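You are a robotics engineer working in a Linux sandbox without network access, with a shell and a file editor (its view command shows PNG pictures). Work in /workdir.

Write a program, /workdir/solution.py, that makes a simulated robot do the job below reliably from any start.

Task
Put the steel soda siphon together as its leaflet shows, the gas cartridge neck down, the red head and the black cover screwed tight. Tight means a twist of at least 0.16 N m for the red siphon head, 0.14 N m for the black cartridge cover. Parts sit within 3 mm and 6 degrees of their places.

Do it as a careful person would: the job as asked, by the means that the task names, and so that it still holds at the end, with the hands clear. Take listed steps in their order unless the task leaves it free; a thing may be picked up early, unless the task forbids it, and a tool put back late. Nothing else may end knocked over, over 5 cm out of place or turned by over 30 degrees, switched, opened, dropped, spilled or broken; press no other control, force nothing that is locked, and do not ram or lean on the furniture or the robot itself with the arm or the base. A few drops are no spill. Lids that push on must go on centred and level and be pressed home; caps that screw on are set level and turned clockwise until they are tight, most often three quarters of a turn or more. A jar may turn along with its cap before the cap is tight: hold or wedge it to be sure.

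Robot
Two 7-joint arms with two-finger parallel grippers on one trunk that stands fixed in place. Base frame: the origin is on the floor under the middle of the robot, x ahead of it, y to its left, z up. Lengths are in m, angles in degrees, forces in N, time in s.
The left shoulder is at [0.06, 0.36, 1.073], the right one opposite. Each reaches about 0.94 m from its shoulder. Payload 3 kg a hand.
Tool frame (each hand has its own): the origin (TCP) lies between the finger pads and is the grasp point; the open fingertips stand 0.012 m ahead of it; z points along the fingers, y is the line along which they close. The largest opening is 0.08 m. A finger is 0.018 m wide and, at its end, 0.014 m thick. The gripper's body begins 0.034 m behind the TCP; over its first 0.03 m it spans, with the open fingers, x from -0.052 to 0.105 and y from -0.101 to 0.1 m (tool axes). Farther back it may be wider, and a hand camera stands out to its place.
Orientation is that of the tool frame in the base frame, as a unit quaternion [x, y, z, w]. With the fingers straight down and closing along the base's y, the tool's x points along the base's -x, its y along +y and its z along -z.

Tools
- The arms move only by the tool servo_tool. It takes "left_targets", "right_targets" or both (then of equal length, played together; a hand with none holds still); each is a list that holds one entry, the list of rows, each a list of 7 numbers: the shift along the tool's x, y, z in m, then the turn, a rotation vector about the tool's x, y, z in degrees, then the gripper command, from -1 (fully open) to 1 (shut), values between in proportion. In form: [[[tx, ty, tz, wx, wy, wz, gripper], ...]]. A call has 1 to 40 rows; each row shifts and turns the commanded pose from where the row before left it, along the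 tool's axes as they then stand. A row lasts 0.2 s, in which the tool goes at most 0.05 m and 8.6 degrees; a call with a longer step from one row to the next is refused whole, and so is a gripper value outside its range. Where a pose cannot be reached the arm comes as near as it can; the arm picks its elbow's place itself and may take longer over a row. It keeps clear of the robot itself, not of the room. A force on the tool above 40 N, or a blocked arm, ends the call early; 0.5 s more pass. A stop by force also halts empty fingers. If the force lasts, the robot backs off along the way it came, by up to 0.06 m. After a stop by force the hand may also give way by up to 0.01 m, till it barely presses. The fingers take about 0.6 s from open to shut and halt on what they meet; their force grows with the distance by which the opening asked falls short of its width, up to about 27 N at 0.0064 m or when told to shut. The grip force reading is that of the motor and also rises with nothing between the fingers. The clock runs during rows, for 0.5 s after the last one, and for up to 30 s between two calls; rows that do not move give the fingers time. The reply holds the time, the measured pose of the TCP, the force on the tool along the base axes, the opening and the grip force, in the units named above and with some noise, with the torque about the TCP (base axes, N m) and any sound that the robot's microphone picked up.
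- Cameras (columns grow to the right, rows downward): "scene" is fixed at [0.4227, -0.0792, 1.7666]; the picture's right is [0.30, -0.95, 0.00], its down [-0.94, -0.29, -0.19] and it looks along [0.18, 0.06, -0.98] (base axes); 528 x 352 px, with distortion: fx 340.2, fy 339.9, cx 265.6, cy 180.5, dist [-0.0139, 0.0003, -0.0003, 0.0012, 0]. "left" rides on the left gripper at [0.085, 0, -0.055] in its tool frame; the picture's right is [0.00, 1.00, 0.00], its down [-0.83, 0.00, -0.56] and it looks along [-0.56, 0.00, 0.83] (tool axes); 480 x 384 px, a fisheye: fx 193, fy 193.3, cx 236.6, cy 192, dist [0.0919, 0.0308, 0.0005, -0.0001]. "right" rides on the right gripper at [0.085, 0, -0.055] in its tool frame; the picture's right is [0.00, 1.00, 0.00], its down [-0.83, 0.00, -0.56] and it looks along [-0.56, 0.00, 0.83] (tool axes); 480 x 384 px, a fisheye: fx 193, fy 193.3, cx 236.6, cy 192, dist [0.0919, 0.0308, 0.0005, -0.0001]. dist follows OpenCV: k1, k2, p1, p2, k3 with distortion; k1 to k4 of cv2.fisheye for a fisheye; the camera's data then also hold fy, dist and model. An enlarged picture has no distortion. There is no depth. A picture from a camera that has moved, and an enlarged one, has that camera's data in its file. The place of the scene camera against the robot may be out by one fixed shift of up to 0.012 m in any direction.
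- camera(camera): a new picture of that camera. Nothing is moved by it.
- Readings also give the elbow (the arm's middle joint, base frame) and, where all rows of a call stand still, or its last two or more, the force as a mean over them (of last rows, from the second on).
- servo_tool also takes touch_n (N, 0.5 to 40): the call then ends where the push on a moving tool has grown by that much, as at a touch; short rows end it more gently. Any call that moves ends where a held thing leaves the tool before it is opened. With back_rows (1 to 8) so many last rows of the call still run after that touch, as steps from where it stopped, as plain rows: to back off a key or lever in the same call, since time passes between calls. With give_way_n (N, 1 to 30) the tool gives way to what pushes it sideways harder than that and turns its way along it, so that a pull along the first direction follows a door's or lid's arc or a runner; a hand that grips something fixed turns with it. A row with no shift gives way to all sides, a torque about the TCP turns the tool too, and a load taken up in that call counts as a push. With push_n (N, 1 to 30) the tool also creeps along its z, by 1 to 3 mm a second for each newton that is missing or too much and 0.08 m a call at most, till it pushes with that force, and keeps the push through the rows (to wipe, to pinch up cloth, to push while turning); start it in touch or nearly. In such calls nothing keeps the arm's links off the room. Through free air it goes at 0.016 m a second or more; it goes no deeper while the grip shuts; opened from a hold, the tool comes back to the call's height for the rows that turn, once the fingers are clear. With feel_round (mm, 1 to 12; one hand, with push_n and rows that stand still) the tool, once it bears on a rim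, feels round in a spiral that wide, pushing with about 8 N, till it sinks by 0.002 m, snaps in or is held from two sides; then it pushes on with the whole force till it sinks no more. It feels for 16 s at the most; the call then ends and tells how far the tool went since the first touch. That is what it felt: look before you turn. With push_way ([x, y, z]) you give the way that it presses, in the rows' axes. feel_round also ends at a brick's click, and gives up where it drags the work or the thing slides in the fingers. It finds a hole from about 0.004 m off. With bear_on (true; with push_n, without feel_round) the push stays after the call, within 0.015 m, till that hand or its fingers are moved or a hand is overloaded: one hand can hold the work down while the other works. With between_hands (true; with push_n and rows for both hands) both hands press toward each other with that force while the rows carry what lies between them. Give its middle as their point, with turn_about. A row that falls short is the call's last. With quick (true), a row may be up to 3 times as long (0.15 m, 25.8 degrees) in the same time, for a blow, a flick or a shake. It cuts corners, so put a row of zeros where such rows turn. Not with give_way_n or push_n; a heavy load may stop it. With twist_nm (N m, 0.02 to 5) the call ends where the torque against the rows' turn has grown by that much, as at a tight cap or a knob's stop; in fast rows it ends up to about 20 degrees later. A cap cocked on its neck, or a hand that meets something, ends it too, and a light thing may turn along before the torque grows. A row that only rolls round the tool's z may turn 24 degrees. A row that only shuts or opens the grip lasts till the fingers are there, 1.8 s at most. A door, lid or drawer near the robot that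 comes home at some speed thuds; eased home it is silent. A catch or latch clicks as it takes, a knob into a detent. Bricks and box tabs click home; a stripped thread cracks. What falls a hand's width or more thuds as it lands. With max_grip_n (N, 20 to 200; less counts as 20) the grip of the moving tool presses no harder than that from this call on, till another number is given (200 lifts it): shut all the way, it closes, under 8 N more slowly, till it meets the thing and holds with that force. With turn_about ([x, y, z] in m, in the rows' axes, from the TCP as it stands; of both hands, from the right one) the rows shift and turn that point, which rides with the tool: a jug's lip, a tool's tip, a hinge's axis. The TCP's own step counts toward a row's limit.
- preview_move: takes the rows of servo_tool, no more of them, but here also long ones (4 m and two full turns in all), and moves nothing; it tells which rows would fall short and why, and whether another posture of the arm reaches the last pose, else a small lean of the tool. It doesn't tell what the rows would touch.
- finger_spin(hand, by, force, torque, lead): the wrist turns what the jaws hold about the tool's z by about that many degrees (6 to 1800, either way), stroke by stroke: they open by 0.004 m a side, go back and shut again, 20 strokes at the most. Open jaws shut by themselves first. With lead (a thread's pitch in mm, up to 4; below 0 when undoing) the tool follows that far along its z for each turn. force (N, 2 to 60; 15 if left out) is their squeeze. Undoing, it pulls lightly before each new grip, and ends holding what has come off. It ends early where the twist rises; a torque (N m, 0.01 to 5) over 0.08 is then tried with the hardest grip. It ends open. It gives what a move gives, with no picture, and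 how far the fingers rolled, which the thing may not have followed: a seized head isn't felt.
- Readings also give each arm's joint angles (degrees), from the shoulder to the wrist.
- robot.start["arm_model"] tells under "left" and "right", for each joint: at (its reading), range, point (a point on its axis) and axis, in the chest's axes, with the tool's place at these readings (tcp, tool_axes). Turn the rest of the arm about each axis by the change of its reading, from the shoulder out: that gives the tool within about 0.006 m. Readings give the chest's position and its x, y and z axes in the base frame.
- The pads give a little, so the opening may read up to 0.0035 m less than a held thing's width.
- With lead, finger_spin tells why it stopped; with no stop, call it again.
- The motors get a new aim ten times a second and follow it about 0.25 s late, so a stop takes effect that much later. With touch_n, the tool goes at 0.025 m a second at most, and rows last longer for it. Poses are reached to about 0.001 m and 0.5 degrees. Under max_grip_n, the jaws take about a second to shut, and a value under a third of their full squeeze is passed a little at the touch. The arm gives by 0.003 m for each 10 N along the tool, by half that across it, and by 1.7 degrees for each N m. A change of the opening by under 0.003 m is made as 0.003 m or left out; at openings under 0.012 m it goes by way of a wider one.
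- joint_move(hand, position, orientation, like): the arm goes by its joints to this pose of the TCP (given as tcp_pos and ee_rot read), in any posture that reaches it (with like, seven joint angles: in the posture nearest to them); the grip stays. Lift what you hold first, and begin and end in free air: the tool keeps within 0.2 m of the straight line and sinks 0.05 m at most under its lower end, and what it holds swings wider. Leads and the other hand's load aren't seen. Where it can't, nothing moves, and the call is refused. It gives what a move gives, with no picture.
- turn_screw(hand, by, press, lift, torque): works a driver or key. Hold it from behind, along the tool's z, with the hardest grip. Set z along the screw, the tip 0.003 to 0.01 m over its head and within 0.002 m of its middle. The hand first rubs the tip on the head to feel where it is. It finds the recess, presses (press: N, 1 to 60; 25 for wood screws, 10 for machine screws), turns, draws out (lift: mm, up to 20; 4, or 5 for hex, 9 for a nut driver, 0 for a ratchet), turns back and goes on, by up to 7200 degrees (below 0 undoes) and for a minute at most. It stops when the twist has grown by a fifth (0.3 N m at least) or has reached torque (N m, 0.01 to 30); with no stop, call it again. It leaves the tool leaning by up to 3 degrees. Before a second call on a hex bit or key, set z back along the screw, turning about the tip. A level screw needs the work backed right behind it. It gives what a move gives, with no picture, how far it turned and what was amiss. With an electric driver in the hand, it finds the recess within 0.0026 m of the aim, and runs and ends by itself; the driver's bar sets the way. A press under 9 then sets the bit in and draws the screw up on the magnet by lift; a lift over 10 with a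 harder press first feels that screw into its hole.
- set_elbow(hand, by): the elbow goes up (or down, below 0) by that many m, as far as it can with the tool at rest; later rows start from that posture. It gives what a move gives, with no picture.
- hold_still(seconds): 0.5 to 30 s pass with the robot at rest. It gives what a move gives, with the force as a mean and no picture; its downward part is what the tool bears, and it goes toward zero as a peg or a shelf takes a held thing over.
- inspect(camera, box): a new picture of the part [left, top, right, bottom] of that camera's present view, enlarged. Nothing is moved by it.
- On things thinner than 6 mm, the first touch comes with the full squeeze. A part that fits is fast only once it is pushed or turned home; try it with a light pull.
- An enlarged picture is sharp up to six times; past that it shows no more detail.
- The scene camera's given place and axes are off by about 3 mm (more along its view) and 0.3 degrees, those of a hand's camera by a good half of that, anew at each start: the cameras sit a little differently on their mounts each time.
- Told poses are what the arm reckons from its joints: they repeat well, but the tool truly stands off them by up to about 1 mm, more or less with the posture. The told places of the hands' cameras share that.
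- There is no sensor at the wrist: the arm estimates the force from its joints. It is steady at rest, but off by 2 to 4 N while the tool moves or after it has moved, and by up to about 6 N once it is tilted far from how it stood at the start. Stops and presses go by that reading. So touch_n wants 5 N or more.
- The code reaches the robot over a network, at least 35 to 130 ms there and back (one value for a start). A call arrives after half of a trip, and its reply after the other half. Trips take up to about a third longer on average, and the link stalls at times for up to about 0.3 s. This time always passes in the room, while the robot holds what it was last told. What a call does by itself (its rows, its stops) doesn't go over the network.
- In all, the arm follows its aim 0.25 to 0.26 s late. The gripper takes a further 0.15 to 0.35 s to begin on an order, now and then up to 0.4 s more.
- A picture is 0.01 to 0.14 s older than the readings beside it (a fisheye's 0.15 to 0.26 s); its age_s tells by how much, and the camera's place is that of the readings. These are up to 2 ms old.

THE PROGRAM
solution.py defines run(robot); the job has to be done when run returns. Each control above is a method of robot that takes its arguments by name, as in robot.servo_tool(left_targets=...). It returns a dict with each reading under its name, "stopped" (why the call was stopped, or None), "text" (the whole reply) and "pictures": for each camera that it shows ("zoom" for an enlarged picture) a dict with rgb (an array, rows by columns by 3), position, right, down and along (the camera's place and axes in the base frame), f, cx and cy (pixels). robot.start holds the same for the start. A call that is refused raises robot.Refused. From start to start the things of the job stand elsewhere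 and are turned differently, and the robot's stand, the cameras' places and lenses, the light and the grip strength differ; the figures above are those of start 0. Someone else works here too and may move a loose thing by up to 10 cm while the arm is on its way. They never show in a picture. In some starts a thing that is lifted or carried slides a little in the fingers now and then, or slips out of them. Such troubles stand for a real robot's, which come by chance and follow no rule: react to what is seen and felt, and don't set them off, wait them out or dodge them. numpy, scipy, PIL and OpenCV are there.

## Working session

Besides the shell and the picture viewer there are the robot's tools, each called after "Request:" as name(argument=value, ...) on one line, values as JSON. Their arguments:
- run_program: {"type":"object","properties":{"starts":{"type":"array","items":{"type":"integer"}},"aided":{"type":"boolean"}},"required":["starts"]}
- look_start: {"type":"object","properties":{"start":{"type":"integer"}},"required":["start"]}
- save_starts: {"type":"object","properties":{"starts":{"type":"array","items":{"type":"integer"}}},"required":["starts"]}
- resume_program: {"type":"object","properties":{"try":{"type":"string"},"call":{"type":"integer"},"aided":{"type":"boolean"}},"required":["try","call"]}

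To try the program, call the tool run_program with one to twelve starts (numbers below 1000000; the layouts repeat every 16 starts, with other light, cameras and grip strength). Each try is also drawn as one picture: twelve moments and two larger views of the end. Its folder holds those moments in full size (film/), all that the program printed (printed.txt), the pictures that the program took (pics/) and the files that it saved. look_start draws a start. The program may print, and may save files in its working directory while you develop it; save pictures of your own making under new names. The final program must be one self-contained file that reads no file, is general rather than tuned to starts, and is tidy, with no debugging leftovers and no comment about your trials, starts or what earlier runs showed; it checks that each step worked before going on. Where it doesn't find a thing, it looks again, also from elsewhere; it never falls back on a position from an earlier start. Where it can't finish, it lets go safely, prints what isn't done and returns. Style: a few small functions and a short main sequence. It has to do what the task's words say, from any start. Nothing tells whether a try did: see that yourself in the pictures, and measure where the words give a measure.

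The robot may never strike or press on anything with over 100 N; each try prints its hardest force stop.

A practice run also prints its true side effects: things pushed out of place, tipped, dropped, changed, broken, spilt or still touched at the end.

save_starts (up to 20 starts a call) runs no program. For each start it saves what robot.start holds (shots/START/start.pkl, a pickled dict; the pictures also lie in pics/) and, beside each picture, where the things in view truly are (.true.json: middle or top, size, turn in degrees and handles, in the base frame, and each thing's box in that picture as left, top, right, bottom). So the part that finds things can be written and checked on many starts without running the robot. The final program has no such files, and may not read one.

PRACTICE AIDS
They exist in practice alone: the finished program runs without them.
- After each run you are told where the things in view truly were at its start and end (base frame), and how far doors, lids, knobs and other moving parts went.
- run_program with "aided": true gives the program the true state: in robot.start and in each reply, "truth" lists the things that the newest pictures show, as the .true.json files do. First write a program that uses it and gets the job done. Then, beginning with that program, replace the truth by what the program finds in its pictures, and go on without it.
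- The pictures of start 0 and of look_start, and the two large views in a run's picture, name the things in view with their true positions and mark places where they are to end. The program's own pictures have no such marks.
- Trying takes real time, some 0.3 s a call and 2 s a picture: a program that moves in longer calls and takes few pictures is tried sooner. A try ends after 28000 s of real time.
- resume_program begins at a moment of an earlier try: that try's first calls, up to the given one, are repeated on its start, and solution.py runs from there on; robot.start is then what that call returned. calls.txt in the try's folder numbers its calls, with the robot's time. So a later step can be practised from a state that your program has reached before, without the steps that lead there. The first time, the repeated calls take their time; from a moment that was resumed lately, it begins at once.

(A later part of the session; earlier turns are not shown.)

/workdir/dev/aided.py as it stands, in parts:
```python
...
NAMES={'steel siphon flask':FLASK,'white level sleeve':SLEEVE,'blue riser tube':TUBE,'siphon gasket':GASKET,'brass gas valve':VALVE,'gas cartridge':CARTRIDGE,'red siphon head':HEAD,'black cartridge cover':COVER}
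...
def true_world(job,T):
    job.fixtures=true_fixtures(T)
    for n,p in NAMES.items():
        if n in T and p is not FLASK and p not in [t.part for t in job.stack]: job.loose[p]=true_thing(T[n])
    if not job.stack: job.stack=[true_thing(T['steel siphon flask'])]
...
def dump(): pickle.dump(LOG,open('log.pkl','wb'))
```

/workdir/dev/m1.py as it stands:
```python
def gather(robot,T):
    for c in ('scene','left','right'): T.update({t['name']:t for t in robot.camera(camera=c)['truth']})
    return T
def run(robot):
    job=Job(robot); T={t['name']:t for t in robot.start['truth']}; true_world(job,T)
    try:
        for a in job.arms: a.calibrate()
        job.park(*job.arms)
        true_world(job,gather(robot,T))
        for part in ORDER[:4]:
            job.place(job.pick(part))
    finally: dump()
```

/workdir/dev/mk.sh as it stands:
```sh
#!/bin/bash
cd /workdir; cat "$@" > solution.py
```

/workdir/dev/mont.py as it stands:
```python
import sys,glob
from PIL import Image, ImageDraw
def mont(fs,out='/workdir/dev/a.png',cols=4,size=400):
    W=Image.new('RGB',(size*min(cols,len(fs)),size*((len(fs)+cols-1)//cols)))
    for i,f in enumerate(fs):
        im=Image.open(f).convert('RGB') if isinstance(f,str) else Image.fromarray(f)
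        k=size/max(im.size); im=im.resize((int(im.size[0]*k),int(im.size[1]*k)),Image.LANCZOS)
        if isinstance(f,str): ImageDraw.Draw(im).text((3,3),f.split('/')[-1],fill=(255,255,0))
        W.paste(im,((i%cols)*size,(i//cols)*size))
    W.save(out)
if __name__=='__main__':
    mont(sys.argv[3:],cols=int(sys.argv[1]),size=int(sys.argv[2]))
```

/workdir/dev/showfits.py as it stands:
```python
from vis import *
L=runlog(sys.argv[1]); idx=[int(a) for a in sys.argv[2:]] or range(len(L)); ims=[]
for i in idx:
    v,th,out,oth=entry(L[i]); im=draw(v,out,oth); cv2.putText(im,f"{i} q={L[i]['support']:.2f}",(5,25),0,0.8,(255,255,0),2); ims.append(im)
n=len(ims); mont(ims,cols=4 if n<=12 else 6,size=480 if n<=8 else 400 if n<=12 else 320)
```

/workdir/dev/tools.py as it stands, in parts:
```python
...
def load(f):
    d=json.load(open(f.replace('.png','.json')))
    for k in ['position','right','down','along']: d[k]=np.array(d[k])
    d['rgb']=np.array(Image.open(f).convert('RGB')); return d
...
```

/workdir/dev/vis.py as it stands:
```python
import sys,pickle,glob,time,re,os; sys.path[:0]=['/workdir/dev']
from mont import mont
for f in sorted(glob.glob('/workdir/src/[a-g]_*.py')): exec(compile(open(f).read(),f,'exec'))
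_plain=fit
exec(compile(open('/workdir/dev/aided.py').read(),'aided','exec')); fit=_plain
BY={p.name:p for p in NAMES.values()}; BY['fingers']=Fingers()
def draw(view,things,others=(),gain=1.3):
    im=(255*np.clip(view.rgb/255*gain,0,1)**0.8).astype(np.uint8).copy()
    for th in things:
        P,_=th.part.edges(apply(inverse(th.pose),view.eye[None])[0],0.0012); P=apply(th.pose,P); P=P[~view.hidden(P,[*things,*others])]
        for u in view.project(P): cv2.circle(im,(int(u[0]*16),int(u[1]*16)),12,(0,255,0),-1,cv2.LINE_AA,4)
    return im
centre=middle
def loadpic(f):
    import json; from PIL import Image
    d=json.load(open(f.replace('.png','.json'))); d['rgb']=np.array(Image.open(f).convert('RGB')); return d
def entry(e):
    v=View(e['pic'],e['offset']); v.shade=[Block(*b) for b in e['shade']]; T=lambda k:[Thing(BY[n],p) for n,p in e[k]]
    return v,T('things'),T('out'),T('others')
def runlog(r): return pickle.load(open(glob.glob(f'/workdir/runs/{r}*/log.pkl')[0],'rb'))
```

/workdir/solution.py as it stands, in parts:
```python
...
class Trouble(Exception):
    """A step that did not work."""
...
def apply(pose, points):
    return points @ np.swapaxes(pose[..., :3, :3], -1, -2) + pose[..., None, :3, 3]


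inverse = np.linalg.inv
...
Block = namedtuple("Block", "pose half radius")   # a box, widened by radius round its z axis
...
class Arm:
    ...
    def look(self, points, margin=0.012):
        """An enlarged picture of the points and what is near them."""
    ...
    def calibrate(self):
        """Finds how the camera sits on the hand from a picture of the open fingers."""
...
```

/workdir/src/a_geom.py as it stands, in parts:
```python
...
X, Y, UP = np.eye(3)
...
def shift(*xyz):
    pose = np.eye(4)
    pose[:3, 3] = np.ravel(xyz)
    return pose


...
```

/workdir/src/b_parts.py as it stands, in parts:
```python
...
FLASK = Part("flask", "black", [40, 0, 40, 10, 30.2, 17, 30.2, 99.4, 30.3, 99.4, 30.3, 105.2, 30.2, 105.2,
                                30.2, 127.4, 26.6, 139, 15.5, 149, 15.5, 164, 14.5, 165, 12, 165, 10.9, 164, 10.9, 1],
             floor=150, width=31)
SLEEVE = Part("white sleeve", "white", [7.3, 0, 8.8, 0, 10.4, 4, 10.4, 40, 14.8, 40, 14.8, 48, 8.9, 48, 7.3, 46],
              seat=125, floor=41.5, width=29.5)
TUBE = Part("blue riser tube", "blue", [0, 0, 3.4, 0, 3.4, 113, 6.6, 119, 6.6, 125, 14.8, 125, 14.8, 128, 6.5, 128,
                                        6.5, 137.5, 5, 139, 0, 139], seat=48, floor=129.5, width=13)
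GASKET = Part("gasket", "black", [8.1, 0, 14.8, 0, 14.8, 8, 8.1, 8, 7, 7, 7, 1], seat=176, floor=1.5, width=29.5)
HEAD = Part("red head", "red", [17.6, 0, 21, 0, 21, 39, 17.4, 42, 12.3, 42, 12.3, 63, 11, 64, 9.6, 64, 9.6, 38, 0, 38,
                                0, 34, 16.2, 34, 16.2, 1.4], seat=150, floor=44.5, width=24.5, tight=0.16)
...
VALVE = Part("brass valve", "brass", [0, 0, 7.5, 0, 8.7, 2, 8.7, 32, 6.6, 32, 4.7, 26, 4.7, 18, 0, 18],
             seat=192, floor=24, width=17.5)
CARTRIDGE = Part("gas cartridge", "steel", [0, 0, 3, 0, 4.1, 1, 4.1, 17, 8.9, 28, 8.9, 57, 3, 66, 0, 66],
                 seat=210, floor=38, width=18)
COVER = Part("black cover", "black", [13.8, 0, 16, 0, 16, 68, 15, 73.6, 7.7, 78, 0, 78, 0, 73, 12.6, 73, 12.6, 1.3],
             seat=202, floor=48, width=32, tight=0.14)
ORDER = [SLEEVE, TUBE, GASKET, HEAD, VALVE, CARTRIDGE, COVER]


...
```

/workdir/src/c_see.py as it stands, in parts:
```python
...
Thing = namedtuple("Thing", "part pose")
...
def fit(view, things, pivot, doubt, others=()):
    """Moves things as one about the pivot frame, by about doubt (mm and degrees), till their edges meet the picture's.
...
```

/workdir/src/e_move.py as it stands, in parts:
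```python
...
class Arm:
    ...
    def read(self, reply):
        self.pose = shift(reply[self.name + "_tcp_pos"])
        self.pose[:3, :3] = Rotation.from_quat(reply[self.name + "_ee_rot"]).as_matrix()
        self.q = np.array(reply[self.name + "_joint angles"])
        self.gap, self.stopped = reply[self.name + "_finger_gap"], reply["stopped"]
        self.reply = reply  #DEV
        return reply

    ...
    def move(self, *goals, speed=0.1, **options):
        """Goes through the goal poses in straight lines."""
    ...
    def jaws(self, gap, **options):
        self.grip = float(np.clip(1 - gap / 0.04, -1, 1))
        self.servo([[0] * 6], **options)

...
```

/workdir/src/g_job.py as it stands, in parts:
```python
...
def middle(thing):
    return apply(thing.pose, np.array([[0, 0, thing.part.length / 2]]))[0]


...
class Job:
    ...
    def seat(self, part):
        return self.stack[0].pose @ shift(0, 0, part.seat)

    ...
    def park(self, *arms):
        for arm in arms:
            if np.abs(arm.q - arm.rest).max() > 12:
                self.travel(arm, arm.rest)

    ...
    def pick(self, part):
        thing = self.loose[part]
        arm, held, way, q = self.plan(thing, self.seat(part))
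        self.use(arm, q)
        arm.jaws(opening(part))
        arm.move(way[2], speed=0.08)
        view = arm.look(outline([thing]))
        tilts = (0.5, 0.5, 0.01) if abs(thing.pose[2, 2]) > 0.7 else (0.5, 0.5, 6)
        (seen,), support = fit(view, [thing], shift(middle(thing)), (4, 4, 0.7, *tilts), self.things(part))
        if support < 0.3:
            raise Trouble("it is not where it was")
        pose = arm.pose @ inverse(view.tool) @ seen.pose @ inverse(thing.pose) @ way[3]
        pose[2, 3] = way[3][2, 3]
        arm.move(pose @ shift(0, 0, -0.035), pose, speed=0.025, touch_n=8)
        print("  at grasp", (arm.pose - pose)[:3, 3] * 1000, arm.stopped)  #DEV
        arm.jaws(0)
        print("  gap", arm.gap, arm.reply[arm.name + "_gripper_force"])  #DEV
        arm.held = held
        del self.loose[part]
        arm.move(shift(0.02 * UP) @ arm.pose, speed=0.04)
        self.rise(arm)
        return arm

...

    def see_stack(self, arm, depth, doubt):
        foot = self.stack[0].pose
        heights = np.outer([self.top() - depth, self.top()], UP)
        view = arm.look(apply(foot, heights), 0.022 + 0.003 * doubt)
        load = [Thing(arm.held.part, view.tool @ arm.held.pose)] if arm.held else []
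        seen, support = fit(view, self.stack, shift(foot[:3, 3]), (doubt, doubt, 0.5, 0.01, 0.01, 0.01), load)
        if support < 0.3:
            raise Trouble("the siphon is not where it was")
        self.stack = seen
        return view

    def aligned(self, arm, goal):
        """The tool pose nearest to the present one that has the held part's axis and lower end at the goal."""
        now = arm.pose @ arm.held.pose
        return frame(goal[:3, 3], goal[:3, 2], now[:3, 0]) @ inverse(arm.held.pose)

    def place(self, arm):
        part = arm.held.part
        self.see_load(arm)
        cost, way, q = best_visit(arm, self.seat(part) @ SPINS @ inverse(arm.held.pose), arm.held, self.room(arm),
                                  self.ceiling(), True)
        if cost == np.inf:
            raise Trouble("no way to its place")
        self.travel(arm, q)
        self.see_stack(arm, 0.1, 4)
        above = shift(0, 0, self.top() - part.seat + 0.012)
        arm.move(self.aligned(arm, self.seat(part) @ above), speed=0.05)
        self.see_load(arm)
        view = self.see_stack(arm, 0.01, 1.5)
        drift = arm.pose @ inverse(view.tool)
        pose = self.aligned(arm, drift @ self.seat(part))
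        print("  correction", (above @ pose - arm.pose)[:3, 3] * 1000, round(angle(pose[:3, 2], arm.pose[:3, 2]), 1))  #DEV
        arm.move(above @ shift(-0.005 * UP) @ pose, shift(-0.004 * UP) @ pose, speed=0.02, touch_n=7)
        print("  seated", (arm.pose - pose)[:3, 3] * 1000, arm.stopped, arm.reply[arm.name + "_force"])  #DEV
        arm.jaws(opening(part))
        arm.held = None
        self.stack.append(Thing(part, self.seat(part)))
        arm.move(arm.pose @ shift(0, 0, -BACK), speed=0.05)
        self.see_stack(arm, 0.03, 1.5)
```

Request:
run_program(starts=[14], aided=true)

```text
start 14: the program crashed; ended at 100 s after 71 calls; force stops 0; side effects: ss gasket is still touched; picture: runs/015_start14/film.png
truly, at the start (base frame, m): steel siphon flask middle [0.682, -0.035, 0.822], turned -97.0 degrees; white level sleeve middle [0.692, 0.083, 0.864], turned -80.0 degrees; blue riser tube middle [0.748, 0.093, 0.824], turned -80.0 degrees; siphon gasket middle [0.568, -0.15, 0.744], turned -159.0 degrees; brass gas valve middle [0.725, -0.212, 0.756], turned 66.0 degrees; gas cartridge middle [0.67, 0.179, 0.773], turned 8.0 degrees; red siphon head middle [0.524, 0.1, 0.76], turned -17.0 degrees; black cartridge cover middle [0.761, -0.135, 0.756], turned -132.0 degrees; cartridge holder middle [0.655, -0.165, 0.753], turned -90.0 degrees; tube holder middle [0.72, 0.088, 0.81], turned -80.0 degrees; empanada middle [0.597, 0.275, 0.759], turned -86.0 degrees; empanada middle [0.68, 0.275, 0.759], turned -93.0 degrees; baking tray middle [0.675, 0.275, 0.745], turned -90.0 degrees; empanada middle [0.763, 0.275, 0.759], turned -88.0 degrees; empanada box inner wall middle [0.675, 0.393, 0.741], turned to 0.0 degrees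 (shut 90.0, open 0.0); empanada box wall top middle [0.675, 0.418, 0.741], turned to -0.0 degrees (shut 90.0, open 0.0)
truly, at the end (base frame, m): steel siphon flask middle [0.682, -0.035, 0.822], turned -97.0 degrees; white level sleeve middle [0.682, -0.035, 0.889], turned 10.0 degrees; blue riser tube middle [0.682, -0.036, 0.858], turned -80.0 degrees; siphon gasket middle [0.567, -0.149, 0.966], turned -160.0 degrees; brass gas valve middle [0.725, -0.212, 0.756], turned 66.0 degrees; gas cartridge middle [0.67, 0.179, 0.773], turned 8.0 degrees; red siphon head middle [0.524, 0.1, 0.76], turned -17.0 degrees; black cartridge cover middle [0.761, -0.135, 0.756], turned -132.0 degrees; cartridge holder middle [0.655, -0.165, 0.753], turned -90.0 degrees; tube holder middle [0.72, 0.088, 0.81], turned -80.0 degrees; soda siphon leaflet middle [0.941, 0.026, 0.873], turned -90.0 degrees
truly, parts that move: empanada box inner wall turns from 90 (shut) to 0 (open) degrees: 0 at the start, 0 to 0 on the way, 0 at the end; empanada box wall top turns from 90 (shut) to 0 (open) degrees: -0 at the start, -0 to -0 on the way, -0 at the end; empanada box left front ear turns from 90 (shut) to 0 (open) degrees: -0 at the start, -0 to -0 on the way, -0 at the end; empanada box left side turns from 90 (shut) to 0 (open) degrees: 0 at the start, 0 to 0 on the way, 0 at the end; empanada box front wall turns from 90 (shut) to 0 (open) degrees: -0 at the start, -0 to -0 on the way, -0 at the end
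    fit#0 fingers x1 q=0.73 [ 1.6 -0.1 -3. ] [-0. -0.  0.]
calibrated left [-1.59  0.15  3.  ] 0.73
    fit#1 fingers x1 q=0.68 [ 0.5 -0.6  2.2] [0. 0. 0.]
calibrated right [-0.46  0.63 -2.16] 0.68
plan white sleeve left lean 15 cost 1.53
    fit#2 white sleeve x1 q=0.67 [ 0.2 -0.6  0.2] [-0.1  0.2  0. ]
  at grasp [ 0.74  0.58 -0.1 ] None
  gap 0.0284 30.9
    fit#3 white sleeve x1 q=0.85 [-0.7  0.1 -0.3] [-0.2 -0.1  0. ]
    fit#4 flask x1 q=0.64 [ 0.2 -0.5 -0.3] [ 0. -0. -0.]
    fit#5 white sleeve x1 q=0.82 [-0.1 -0.   0.1] [0. 0. 0.]
    fit#6 flask x1 q=0.69 [-0.5  0.1  0.1] [ 0. -0.  0.]
  correction [-0.22  0.01 -0.01] 0.4
  seated [-0.18  0.49  0.31] stopped in row 15 (left hand): the force on the tool changed by as much as was asked; the commanded pose now lies on the row's line, as far along as the tool got [-1.2, 0.9, 0.4]
    fit#7 white sleeve x2 q=0.52 [0.5 0.7 0.7] [0. 0. 0.]
plan blue riser tube left lean 15 cost 1.58
    fit#8 blue riser tube x1 q=0.75 [ 0.5 -1.1  0.2] [-0.6 -0.4  0. ]
  at grasp [-0.36 -0.31  0.2 ] None
  gap 0.0117 30.7
    fit#9 blue riser tube x1 q=0.71 [-0.2  0.1  0.2] [-0.1 -0.   0. ]
    fit#10 white sleeve x2 q=0.57 [ 0.4 -0.5 -0.1] [-0.  0. -0.]
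    fit#11 blue riser tube x1 q=0.69 [ 0.1  0.  -0.1] [ 0.1 -0.1 -0. ]
    fit#12 white sleeve x2 q=0.46 [-0.2  0.1  0.1] [0. 0. 0.]
  correction [-0.09 -0.11 -0.05] 0.0
  seated [-1.21 -1.49 -0.75] stopped in row 36 (left hand): the force on the tool changed by as much as was asked; the commanded pose now lies on the row's line, as far along as the tool got [-0.7, 0.6, 0.5]
    fit#13 blue riser tube x3 q=0.53 [-0.4 -0.9 -0.3] [ 0. -0. -0.]
plan gasket left lean 15 cost 2.13
    fit#14 gasket x1 q=0.76 [-0.8 -0.2 -0.4] [-0.1  0.2 -0. ]
  at grasp [-0.1  -0.78  0.1 ] None
  gap 0.0213 31.0
    fit#15 gasket x1 q=0.23 [-0.9  0.4  0.5] [-0.2  0.1 -0. ]
Traceback (most recent call last):
  File "solution.py", line 709, in run
    job.place(job.pick(part))
    ~~~~~~~~~^^^^^^^^^^^^^^^^
  File "solution.py", line 645, in place
    self.see_load(arm)
    ~~~~~~~~~~~~~^^^^^
  File "solution.py", line 621, in see_load
    raise Trouble("it does not sit in the hand as it should")
<run_path>.Trouble: it does not sit in the hand as it should
```

```bash
cd /workdir/dev; python3 showfits.py 015 12 13 14 15; grep -n "" ../runs/015_start14/calls.txt | tail -22 | cut -c1-150
```

```text
50:50 64.0 s inspect
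51:51 65.5 s servo_tool
52:52 66.5 s hold_still
53:53 66.6 s inspect
54:54 67.7 s hold_still
55:55 67.8 s inspect
56:56 76.0 s servo_tool
57:57 77.2 s servo_tool
58:58 79.2 s servo_tool
59:59 80.3 s hold_still
60:60 80.3 s inspect
61:61 85.5 s joint_move
62:62 86.7 s servo_tool
63:63 89.2 s servo_tool
64:64 90.3 s hold_still
65:65 90.3 s inspect
66:66 93.7 s servo_tool
67:67 94.9 s servo_tool
68:68 96.0 s servo_tool
69:69 99.2 s servo_tool
70:70 100.2 s hold_still
71:71 100.3 s inspect
```

View /workdir/dev/a.png

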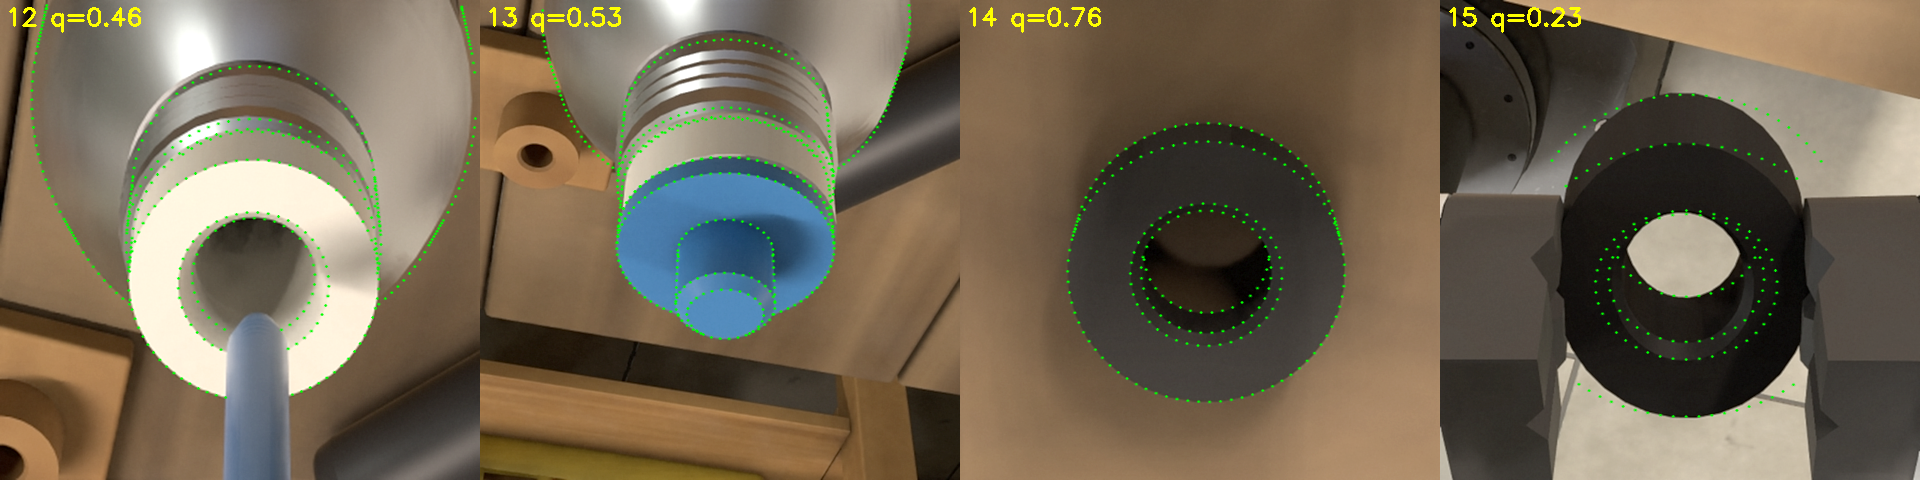

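```bash
cd /workdir; python3 - <<'E'
s=open('src/g_job.py').read()
s=s.replace("        arm.jaws(0)\n","        arm.jaws(part.width - 0.0017 if part is GASKET else 0)   # the rubber has to stay round\n")
s=s.replace('''        arm.move(above @ shift(-0.005 * UP) @ pose, shift(-0.004 * UP) @ pose, speed=0.02, touch_n=7)
''','''        for height in np.linspace(above[2, 3] - 0.005, -0.004, int(above[2, 3] / 0.06) + 2):
            arm.move(shift(height * UP) @ pose, speed=0.02, touch_n=7)
            print("   ", (arm.pose - shift(height * UP) @ pose)[:3, 3] * 1000)  #DEV
            if arm.stopped:
                break
''').replace("arm.stopped, arm.reply[arm.name + \"_force\"])","bool(arm.stopped), arm.reply[arm.name + \"_force\"])")
open('src/g_job.py','w').write(s)
E
dev/mk.sh src/[a-g]_*.py dev/aided.py dev/m1.py
```

```text
(no output)
```

Request:
run_program(starts=[14], aided=true)

```text
start 14: the program crashed; ended at 157 s after 115 calls; force stops 0; side effects: none; picture: runs/016_start14/film.png
truly, at the start (base frame, m): steel siphon flask middle [0.682, -0.035, 0.822], turned -97.0 degrees; white level sleeve middle [0.692, 0.083, 0.864], turned -80.0 degrees; blue riser tube middle [0.748, 0.093, 0.824], turned -80.0 degrees; siphon gasket middle [0.568, -0.15, 0.744], turned -159.0 degrees; brass gas valve middle [0.725, -0.212, 0.756], turned 66.0 degrees; gas cartridge middle [0.67, 0.179, 0.773], turned 8.0 degrees; red siphon head middle [0.524, 0.1, 0.76], turned -17.0 degrees; black cartridge cover middle [0.761, -0.135, 0.756], turned -132.0 degrees; cartridge holder middle [0.655, -0.165, 0.753], turned -90.0 degrees; tube holder middle [0.72, 0.088, 0.81], turned -80.0 degrees; empanada middle [0.597, 0.275, 0.759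], turned -86.0 degrees; empanada middle [0.68, 0.275, 0.759], turned -93.0 degrees; baking tray middle [0.675, 0.275, 0.745], turned -90.0 degrees; empanada middle [0.763, 0.275, 0.759], turned -88.0 degrees; empanada box inner wall middle [0.675, 0.393, 0.741], turned to 0.0 degrees (shut 90.0, open 0.0); empanada box wall top middle [0.675, 0.418, 0.741], turned to -0.0 degrees (shut 90.0, open 0.0)
truly, at the end (base frame, m): steel siphon flask middle [0.679, -0.035, 0.822], turned -96.0 degrees; white level sleeve middle [0.679, -0.036, 0.889], turned -1.0 degrees; blue riser tube middle [0.68, -0.036, 0.858], turned -90.0 degrees; siphon gasket middle [0.681, -0.035, 0.929], turned -143.0 degrees; brass gas valve middle [0.725, -0.212, 0.756], turned 66.0 degrees; gas cartridge middle [0.67, 0.179, 0.773], turned 8.0 degrees; red siphon head middle [0.676, -0.036, 0.934], turned 3.0 degrees; black cartridge cover middle [0.761, -0.135, 0.756], turned -132.0 degrees; tube holder middle [0.72, 0.088, 0.81], turned -80.0 degrees; soda siphon leaflet middle [0.941, 0.026, 0.873], turned -90.0 degrees; cartridge holder middle [0.655, -0.165, 0.753], turned -90.0 degrees; empanada middle [0.68, 0.275, 0.759], turned -93.0 degrees; empanada middle [0.763, 0.275, 0.759], turned -88.0 degrees; baking tray middle [0.675, 0.275, 0.745], turned -90.0 degrees; empanada middle [0.597, 0.275, 0.759], turned -86.0 degrees
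truly, parts that move: empanada box inner wall turns from 90 (shut) to 0 (open) degrees: 0 at the start, 0 to 0 on the way, 0 at the end; empanada box wall top turns from 90 (shut) to 0 (open) degrees: -0 at the start, -0 to -0 on the way, -0 at the end; empanada box left front ear turns from 90 (shut) to 0 (open) degrees: -0 at the start, -0 to -0 on the way, -0 at the end; empanada box left side turns from 90 (shut) to 0 (open) degrees: 0 at the start, 0 to 0 on the way, 0 at the end; empanada box front wall turns from 90 (shut) to 0 (open) degrees: -0 at the start, -0 to -0 on the way, -0 at the end
 [0. 0. 0.]
plan blue riser tube left lean 15 cost 1.58
    fit#8 blue riser tube x1 q=0.76 [ 0.2 -1.1  0.1] [-0.5 -0.3 -0. ]
  at grasp [-0.47  0.76  0.2 ] None
  gap 0.0117 30.9
    fit#9 blue riser tube x1 q=0.69 [-0.6 -0.   0.2] [-0.5  0.2  0.1]
    fit#10 white sleeve x2 q=0.57 [ 0.3 -0.6 -0.3] [ 0. -0.  0.]
    fit#11 blue riser tube x1 q=0.67 [ 0.3  0.  -0.3] [-0.3  1.8  0.1]
    fit#12 white sleeve x2 q=0.47 [0.1 0.5 0.5] [0. 0. 0.]
  correction [ 0.18 -0.3   0.74] 2.1
    [-0.18 -0.6   0.06]
    [-0.68 -0.1   0.29]
    [ 0.12 -0.5   0.42]
    [0.02 0.2  3.56]
  seated [ 0.02  0.2  -0.44] False [-2.0, 0.6, 4.6]
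    fit#13 blue riser tube x3 q=0.53 [ 0.3 -0.4 -0.2] [-0.  0. -0.]
plan gasket left lean 15 cost 2.13
    fit#14 gasket x1 q=0.76 [-0.9 -0.3 -0.3] [0.  0.2 0. ]
  at grasp [ 0.17 -0.61 -0.4 ] None
  gap 0.0284 1.4
    fit#15 gasket x1 q=0.68 [-1.   0.1  0.2] [ 0.1 -0.8  0. ]
    fit#16 blue riser tube x3 q=0.48 [-1.9 -0.2 -1.1] [-0.  0. -0.]
    fit#17 gasket x1 q=0.59 [-0.2  0.   0.2] [ 0.1 -0.1  0. ]
    fit#18 blue riser tube x3 q=0.50 [ 1.4 -0.   0.6] [-0.  0. -0.]
  correction [ 2.7  -0.22  0.48] 0.2
    [-0.6  -0.38  0.22]
    [0.1  0.52 2.22]
  seated [ 0.1   0.52 -1.78] True [-0.2, 0.7, 2.0]
    fit#19 gasket x4 q=0.36 [-2.6  0.8  0. ] [ 0.  0. -0.]
plan red head left lean 45 cost 1.62
    fit#20 red head x1 q=0.68 [ 2.6 -0.6  0.5] [-0.4  0.1 -0.8]
  at grasp [-0.    1.27 -0.57] None
  gap 0.0231 31.3
    fit#21 red head x1 q=0.79 [ 0.5  0.  -1. ] [-0.1 -4.   0.1]
    fit#22 gasket x4 q=0.47 [ 1.5 -1.1 -0.4] [-0. -0. -0.]
    fit#23 red head x1 q=0.74 [ 0.1 -0.  -0.1] [ 0.  -0.1 -0. ]
    fit#24 gasket x4 q=0.39 [-1.2  0.8  0.6] [ 0. -0.  0.]
  correction [-1.43  0.91  0.54] 0.1
    [0.23 0.29 0.06]
    [ 0.33 -0.11 17.06]
  seated [ 0.33 -0.11 13.06] True [-0.8, 1.5, -3.5]
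    fit#25 red head x5 q=0.19 [-1.3 -1.7  0.4] [ 0. -0.  0.]
Traceback (most recent call last):
  File "solution.py", line 713, in run
    job.place(job.pick(part))
    ~~~~~~~~~^^^^^^^^^^^^^^^^
  File "solution.py", line 669, in place
    self.see_stack(arm, 0.03, 1.5)
    ~~~~~~~~~~~~~~^^^^^^^^^^^^^^^^
  File "solution.py", line 634, in see_stack
    raise Trouble("the siphon is not where it was")
<run_path>.Trouble: the siphon is not where it was
```

```bash
cd /workdir/dev; python3 showfits.py 016 11 15 16 18 19 21 22 24 25
```

```text
(no output)
```

View /workdir/dev/a.png

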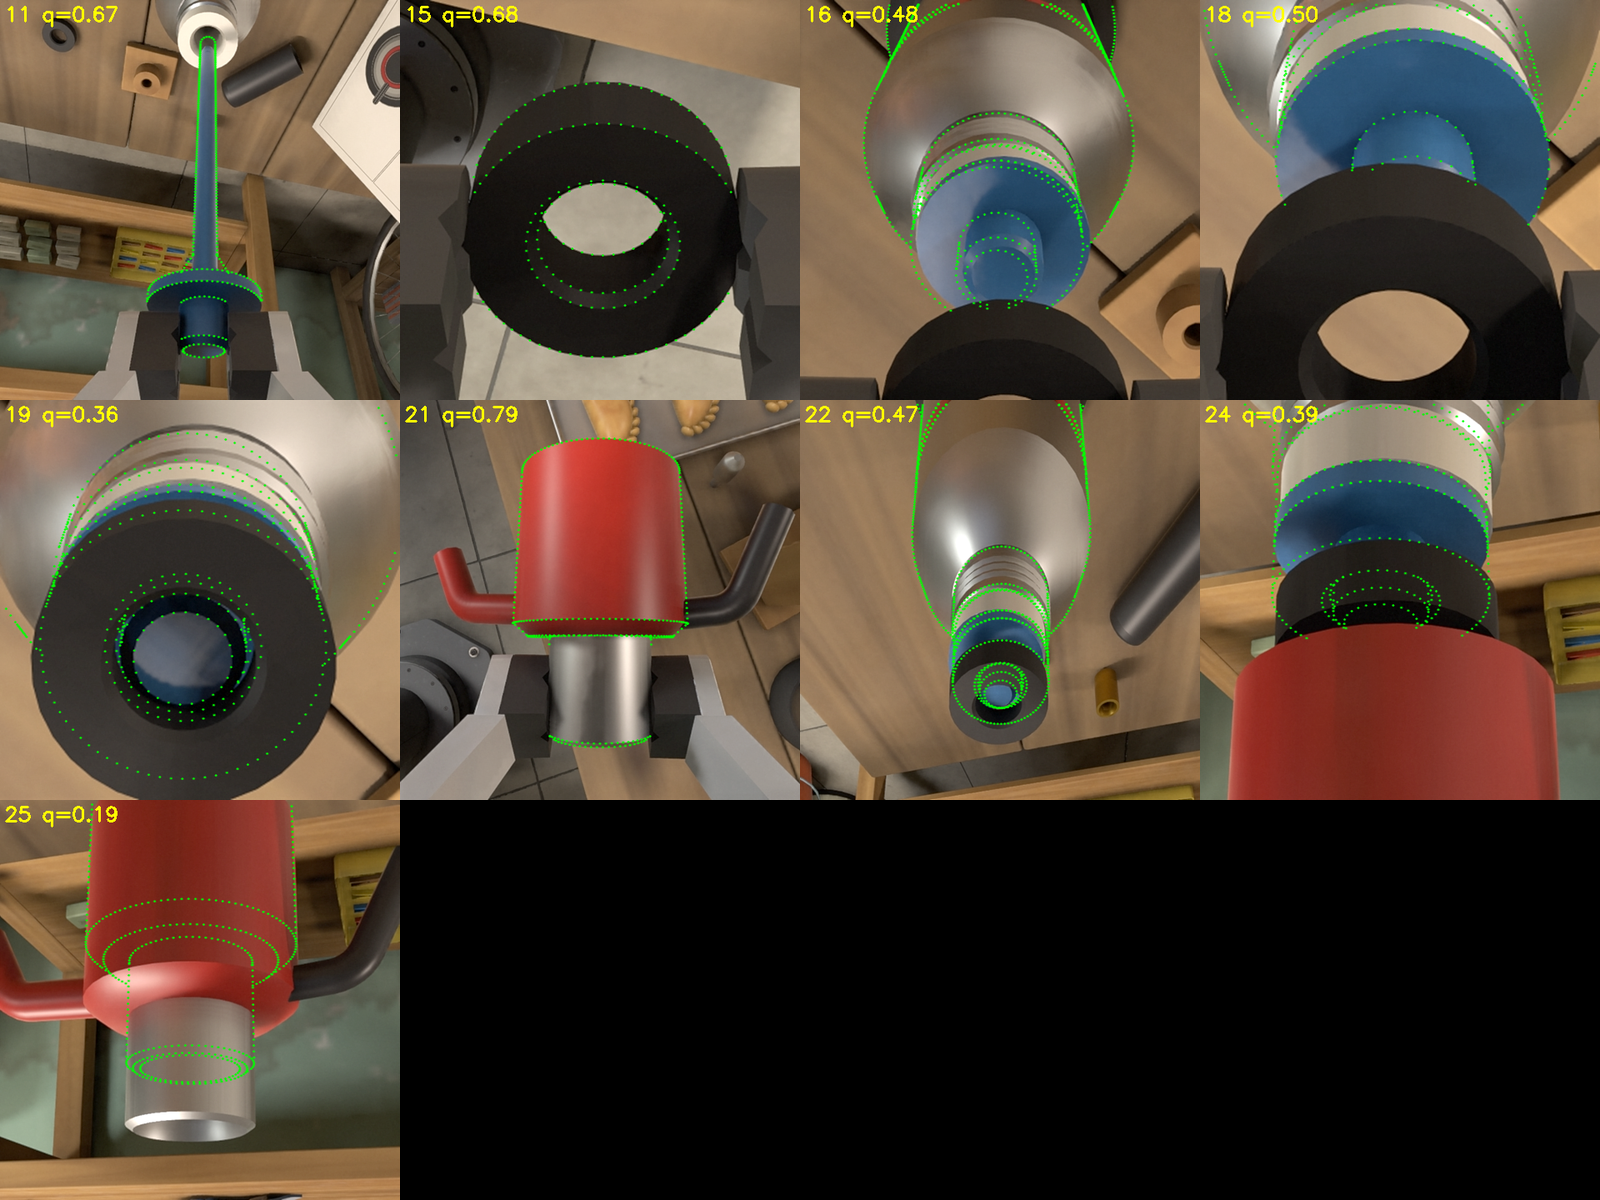

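```bash
cd /workdir/dev; cat > t10.py <<'E'
from vis import *
L=runlog('016'); ims=[]
ref=entry(L[6])[2][0].pose[:3,3]
for i in (7,10,12,13,16,18,19,22,24):
    v,th,out,oth=entry(L[i]); line=f'{i} group {(out[0].pose[:3,3]-ref)*1000} {L[i]["support"]:.2f} |'
    for k,t in enumerate(th):
        if t.part is GASKET: continue
        t0=Thing(t.part,shift(ref)@shift(0,0,t.part.seat))
        solids=[Thing(u.part,shift(ref)@shift(0,0,u.part.seat+0.009*(u.part is GASKET))) for u in th if u.part is not t.part]
        (o,),q=fit(v,[t0],shift(t0.pose[:3,3]),(2,2,0.7,.01,.01,.01),solids+oth); line+=f' {t.part.name[-4:]} {np.round((o.pose[:3,3]-t0.pose[:3,3])*1000,1)} {q:.2f}'
    print(line)
E
python3 t10.py
```

```text
7 group [0.5  0.32 0.4 ] 0.53 | lask [ 0.2 -0.3 -0.5] 0.60 eeve [ 0.5 -0.   0.1] 0.82
10 group [ 0.85 -0.25  0.06] 0.57 | lask [ 0.8 -0.4 -0.8] 0.61 eeve [ 0.9 -0.1  0.5] 0.80
12 group [0.9  0.28 0.54] 0.47 | lask [ 0.6 -0.1 -0.9] 0.56 eeve [0.9 0.1 0.2] 0.71
13 group [ 1.24 -0.15  0.31] 0.53 | lask [ 0.1 -0.1 -0.2] 0.66 eeve [ 0.6 -0.1  0.3] 0.60 tube [ 1.2 -0.2  0.3] 0.84
16 group [-0.69 -0.38 -0.74] 0.48 | lask [-0.7 -0.4 -0.7] 0.63 eeve [ 0.7 -0.4 -0.1] 0.54 tube [ 0.8 -0.4 -0. ] 0.75
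18 group [ 0.67 -0.4  -0.14] 0.50 | lask [-0.7 -0.  -0.2] 0.67 eeve [ 0.7 -0.3  0.1] 0.53 tube [ 0.6 -0.4 -0. ] 0.80
19 group [-1.89  0.37 -0.13] 0.36 | lask [-0.5 -0.1 -0.1] 0.50 eeve [-1.2  0.5  0. ] 0.70 tube [-1.9  0.4 -0.1] 0.74
22 group [-0.42 -0.7  -0.55] 0.47 | lask [-0.4 -0.7 -0.5] 0.70 eeve [-1.1  0.4  0.3] 0.60 tube [-1.9  0.  -0.1] 0.75
24 group [-1.67  0.12  0.08] 0.39 | lask [-0.3 -0.3  0. ] 0.63 eeve [-0.9  0.6  0.4] 0.68 tube [-1.7  0.3  0.2] 0.83
```

```bash
cd /workdir; cat >> dev/aided.py <<'E'
BYNAME={p.name:p for p in NAMES.values()}
class Proxy:
    def __init__(s,robot,start=None,n=0): s._r=robot; s.start=start or robot.start; s.Refused=robot.Refused; s.n=n; s.T={t['name']:t for t in s.start.get('truth',[])}; s.states={}
    def __getattr__(s,k):
        def call(**kw):
            s.n+=1; r=getattr(s._r,k)(**kw); s.last=r
            s.T.update({t['name']:t for t in r.get('truth',[]) or []})
            return r
        return call
def checkpoint(job,tag):
    r=job.robot; pk=lambda t:t and (t.part.name,t.pose)
    st=dict(r.start); st['pictures']={k:dict(p,rgb=np.zeros((1,1,3),np.uint8)) for k,p in st['pictures'].items()}
    r.states[tag]=dict(n=r.n,start=st,arms=[(a.offset,a.grip,pk(a.held)) for a in job.arms],loose=[pk(t) for t in job.loose.values()],stack=[pk(t) for t in job.stack],fixtures=[tuple(b) for b in job.fixtures],T=r.T)
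    pickle.dump(r.states,open('states.pkl','wb')); print(f'@{tag} call {r.n}')
def restore(robot):
    import base64
    s=pickle.loads(base64.b64decode(STATE)); job=Job(Proxy(robot,s['start'],s['n'])); un=lambda t:t and Thing(BYNAME[t[0]],t[1]); job.robot.T=s['T']
    r=job.robot.hold_still(seconds=0.5)
    for a,(o,g,h) in zip(job.arms,s['arms']): a.offset,a.grip,a.held=o,g,un(h); a.read(r)
    job.loose={BYNAME[t[0]]:un(t) for t in s['loose']}; job.stack=[un(t) for t in s['stack']]; job.fixtures=[Block(*b) for b in s['fixtures']]
    return job
def gather(job):
    for c in ('scene','left','right'): job.robot.camera(camera=c)
    return job.robot.T
def tell(job,*parts):
    job.robot.camera(camera='scene')
    print('   TRUE',*[f"{p.name[-6:]} {job.robot.T[n]['centre']} yaw {job.robot.T[n]['yaw']} tilt {job.robot.T[n]['tilt']};" for n,p in NAMES.items() if p in parts])
E
cat > dev/mkr.sh <<'E'
#!/bin/bash
# mkr.sh run tag script
cd /workdir; cat src/[a-g]_*.py dev/aided.py > solution.py
python3 - "$1" "$2" >> solution.py <<'P'
import sys,pickle,glob,base64
s=pickle.load(open(glob.glob(f'/workdir/runs/{sys.argv[1]}*/states.pkl')[0],'rb'))[sys.argv[2]]
print('STATE=',base64.b64encode(pickle.dumps(s))); print('call',s['n'],file=sys.stderr)
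P
cat "$3" >> solution.py
E
chmod +x dev/mkr.sh
python3 - <<'E'
s=open('src/g_job.py').read()
a=s.index('    def see_stack(self'); b=s.index('    def aligned')
s=s[:a]+'''    def see_mounted(self, arm, part, doubt):
        """Looks where a part of the siphon sits, and returns that place in the arm's own reckoning."""
        index = [thing.part for thing in self.stack].index(part)
        thing = self.stack[index]
        low = 0 if doubt > 2 else max(part.length - 0.025, 0)
        view = arm.look(apply(thing.pose, np.outer([low, part.length], UP)), min(part.radius, 0.025) + 0.003 * doubt)
        others = self.stack[:index] + self.stack[index + 1:]
        others += [Thing(arm.held.part, view.tool @ arm.held.pose)] if arm.held else []
        (seen,), support = fit(view, [thing], shift(middle(thing)), (doubt, doubt, 0.7, 0.01, 0.01, 0.01), others)
        if support < 0.35:
            raise Trouble(f"the {part.name} is not where it should be")
        moved = seen.pose @ inverse(thing.pose)
        self.stack[index:] = [Thing(p, moved @ pose) for p, pose in self.stack[index:]]
        return arm.pose @ inverse(view.tool) @ seen.pose

'''+s[b:]
s=s.replace("        self.see_stack(arm, 0.1, 4)\n","        self.see_mounted(arm, FLASK, 4)\n")
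s=s.replace('''        view = self.see_stack(arm, 0.01, 1.5)
        drift = arm.pose @ inverse(view.tool)
        pose = self.aligned(arm, drift @ self.seat(part))
''','''        goal = self.see_mounted(arm, ONTO[part], 1.5) @ shift(0, 0, part.seat - ONTO[part].seat)
        pose = self.aligned(arm, goal)
        checkpoint(self, "above " + part.name)  #DEV
''')
s=s.replace("self.stack.append(Thing(part, self.seat(part)))","self.stack.append(Thing(part, goal))")
s=s.replace("        self.see_stack(arm, 0.03, 1.5)\n","        checkpoint(self, \"set \" + part.name)  #DEV\n        self.see_mounted(arm, part, 1.5)\n")
open('src/g_job.py','w').write(s)
s=open('src/b_parts.py').read()
s=s.replace("ORDER = [SLEEVE, TUBE, GASKET, HEAD, VALVE, CARTRIDGE, COVER]\n","ONTO = {SLEEVE: FLASK, TUBE: SLEEVE, GASKET: TUBE, HEAD: FLASK, VALVE: HEAD, CARTRIDGE: VALVE, COVER: HEAD}\nORDER = list(ONTO)\n")
open('src/b_parts.py','w').write(s)
E
cat > dev/m1.py <<'E'
def run(robot):
    job=Job(Proxy(robot)); true_world(job,job.robot.T)
    try:
        for a in job.arms: a.calibrate()
        job.park(*job.arms)
        true_world(job,gather(job))
        for part in ORDER[:3]:
            job.place(job.pick(part)); tell(job,FLASK,part)
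    except Trouble as e: print('TROUBLE',e)
    finally: dump()
E
dev/mk.sh src/[a-g]_*.py dev/aided.py dev/m1.py
```

```text
(no output)
```

Request:
run_program(starts=[14], aided=true)

```text
start 14: the program ran to its end; ended at 120 s after 91 calls; force stops 0; side effects: none; picture: runs/017_start14/film.png
truly, at the start (base frame, m): steel siphon flask middle [0.682, -0.035, 0.822], turned -97.0 degrees; white level sleeve middle [0.692, 0.083, 0.864], turned -80.0 degrees; blue riser tube middle [0.748, 0.093, 0.824], turned -80.0 degrees; siphon gasket middle [0.568, -0.15, 0.744], turned -159.0 degrees; brass gas valve middle [0.725, -0.212, 0.756], turned 66.0 degrees; gas cartridge middle [0.67, 0.179, 0.773], turned 8.0 degrees; red siphon head middle [0.524, 0.1, 0.76], turned -17.0 degrees; black cartridge cover middle [0.761, -0.135, 0.756], turned -132.0 degrees; cartridge holder middle [0.655, -0.165, 0.753], turned -90.0 degrees; tube holder middle [0.72, 0.088, 0.81], turned -80.0 degrees; empanada middle [0.597, 0.275, 0.759], turned -86.0 degrees; empanada middle [0.68, 0.275, 0.759], turned -93.0 degrees; baking tray middle [0.675, 0.275, 0.745], turned -90.0 degrees; empanada middle [0.763, 0.275, 0.759], turned -88.0 degrees; empanada box inner wall middle [0.675, 0.393, 0.741], turned to 0.0 degrees (shut 90.0, open 0.0); empanada box wall top middle [0.675, 0.418, 0.741], turned to -0.0 degrees (shut 90.0, open 0.0)
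truly, at the end (base frame, m): steel siphon flask middle [0.682, -0.035, 0.822], turned -97.0 degrees; white level sleeve middle [0.682, -0.035, 0.889], turned 10.0 degrees; blue riser tube middle [0.683, -0.035, 0.858], turned -87.0 degrees; siphon gasket middle [0.683, -0.034, 0.928], turned -135.0 degrees; brass gas valve middle [0.725, -0.212, 0.756], turned 66.0 degrees; gas cartridge middle [0.67, 0.179, 0.773], turned 8.0 degrees; red siphon head middle [0.524, 0.1, 0.76], turned -17.0 degrees; black cartridge cover middle [0.761, -0.135, 0.756], turned -132.0 degrees; tube holder middle [0.72, 0.088, 0.81], turned -80.0 degrees; cartridge holder middle [0.655, -0.165, 0.753], turned -90.0 degrees; soda siphon leaflet middle [0.941, 0.026, 0.873], turned -90.0 degrees; empanada middle [0.68, 0.275, 0.759], turned -93.0 degrees; empanada middle [0.597, 0.275, 0.759], turned -86.0 degrees; baking tray middle [0.675, 0.275, 0.745], turned -90.0 degrees; empanada middle [0.763, 0.275, 0.759], turned -88.0 degrees
truly, parts that move: empanada box inner wall turns from 90 (shut) to 0 (open) degrees: 0 at the start, 0 to 0 on the way, 0 at the end; empanada box wall top turns from 90 (shut) to 0 (open) degrees: -0 at the start, -0 to -0 on the way, -0 at the end; empanada box left front ear turns from 90 (shut) to 0 (open) degrees: -0 at the start, -0 to -0 on the way, -0 at the end; empanada box left side turns from 90 (shut) to 0 (open) degrees: 0 at the start, 0 to 0 on the way, 0 at the end; empanada box front wall turns from 90 (shut) to 0 (open) degrees: -0 at the start, -0 to -0 on the way, -0 at the end
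    fit#0 fingers x1 q=0.73 [ 1.6 -0.1 -3. ] [-0. -0.  0.]
calibrated left [-1.59  0.15  3.  ] 0.73
    fit#1 fingers x1 q=0.68 [ 0.5 -0.6  2.2] [0. 0. 0.]
calibrated right [-0.46  0.63 -2.16] 0.68
plan white sleeve left lean 15 cost 1.53
    fit#2 white sleeve x1 q=0.66 [-0.  -0.8  0.5] [-0.1  0.2  0. ]
  at grasp [ 0.67 -0.39 -0.  ] None
  gap 0.0284 30.8
    fit#3 white sleeve x1 q=0.87 [0.  0.1 0.2] [ 0.1 -0.1 -0. ]
    fit#4 flask x1 q=0.64 [-0.  -0.4 -0.6] [ 0. -0. -0.]
    fit#5 white sleeve x1 q=0.82 [ 0. -0. -0.] [-0.  0.  0.]
    fit#6 flask x1 q=0.69 [-0.1  0.2  0.3] [ 0. -0.  0.]
@above white sleeve call 31
  correction [-0.1  -0.35  1.28] 0.0
    [-0.6  -0.75  0.02]
    [0.8  0.85 4.62]
  seated [0.8  0.85 0.62] True [-1.2, 0.7, -0.8]
@set white sleeve call 35
    fit#7 white sleeve x1 q=0.77 [-0.1  0.7  0.2] [ 0. -0.  0.]
   TRUE flask [0.682, -0.035, 0.822] yaw -97.0 tilt 0; sleeve [0.682, -0.035, 0.889] yaw 10.0 tilt 0;
plan blue riser tube left lean 15 cost 1.61
    fit#8 blue riser tube x1 q=0.75 [ 0.1 -1.3  0.1] [-0.6 -0.3  0. ]
  at grasp [-0.58  0.37 -0.1 ] None
  gap 0.0117 31.6
    fit#9 blue riser tube x1 q=0.72 [-0.9  0.  -0.1] [-0.   0.1  0. ]
    fit#10 flask x1 q=0.59 [ 0.8 -0.1 -1. ] [-0. -0. -0.]
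    fit#11 blue riser tube x1 q=0.70 [ 0.   0.1 -0. ] [ 0.  -0.1 -0. ]
    fit#12 white sleeve x1 q=0.77 [-0.1 -0.3  0.9] [-0. -0.  0.]
@above blue riser tube call 57
  correction [0.47 0.2  1.79] 0.1
    [ 0.43  0.7  -0.09]
    [ 0.73 -0.7  -0.16]
    [ 0.13 -0.7   0.57]
    [ 0.93 -0.1   4.51]
  seated [ 0.93 -0.1   0.51] True [-0.4, -0.1, 0.2]
@set blue riser tube call 63
    fit#13 blue riser tube x1 q=0.82 [ 0.8  0.8 -0. ] [ 0. -0.  0.]
   TRUE flask [0.682, -0.035, 0.822] yaw -97.0 tilt 0; r tube [0.683, -0.034, 0.858] yaw -82.0 tilt 0;
plan gasket left lean 15 cost 2.19
    fit#14 gasket x1 q=0.77 [-0.9 -0.1 -0.1] [-0.   0.2 -0. ]
  at grasp [-0.26 -0.23  0.1 ] None
  gap 0.0282 2.2
    fit#15 gasket x1 q=0.62 [-0.6 -0.   1. ] [-0.6 -0.7 -0.2]
    fit#16 flask x1 q=0.58 [-1.6 -0.3  0.6] [-0. -0. -0.]
    fit#17 gasket x1 q=0.51 [ 0.1  0.  -0. ] [0.1 0.1 0. ]
    fit#18 blue riser tube x1 q=0.78 [ 0.8 -0.1 -0.6] [ 0.  0. -0.]
@above gasket call 85
  correction [0.52 0.8  0.35] 0.4
    [-0.32  0.3  -0.05]
    [ 0.18 -0.1   1.05]
  seated [ 0.18 -0.1  -2.95] True [-0.3, -0.2, 2.1]
@set gasket call 89
    fit#19 gasket x1 q=0.30 [ 0.5  0.3 -0.1] [0. 0. 0.]
TROUBLE the gasket is not where it should be
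```

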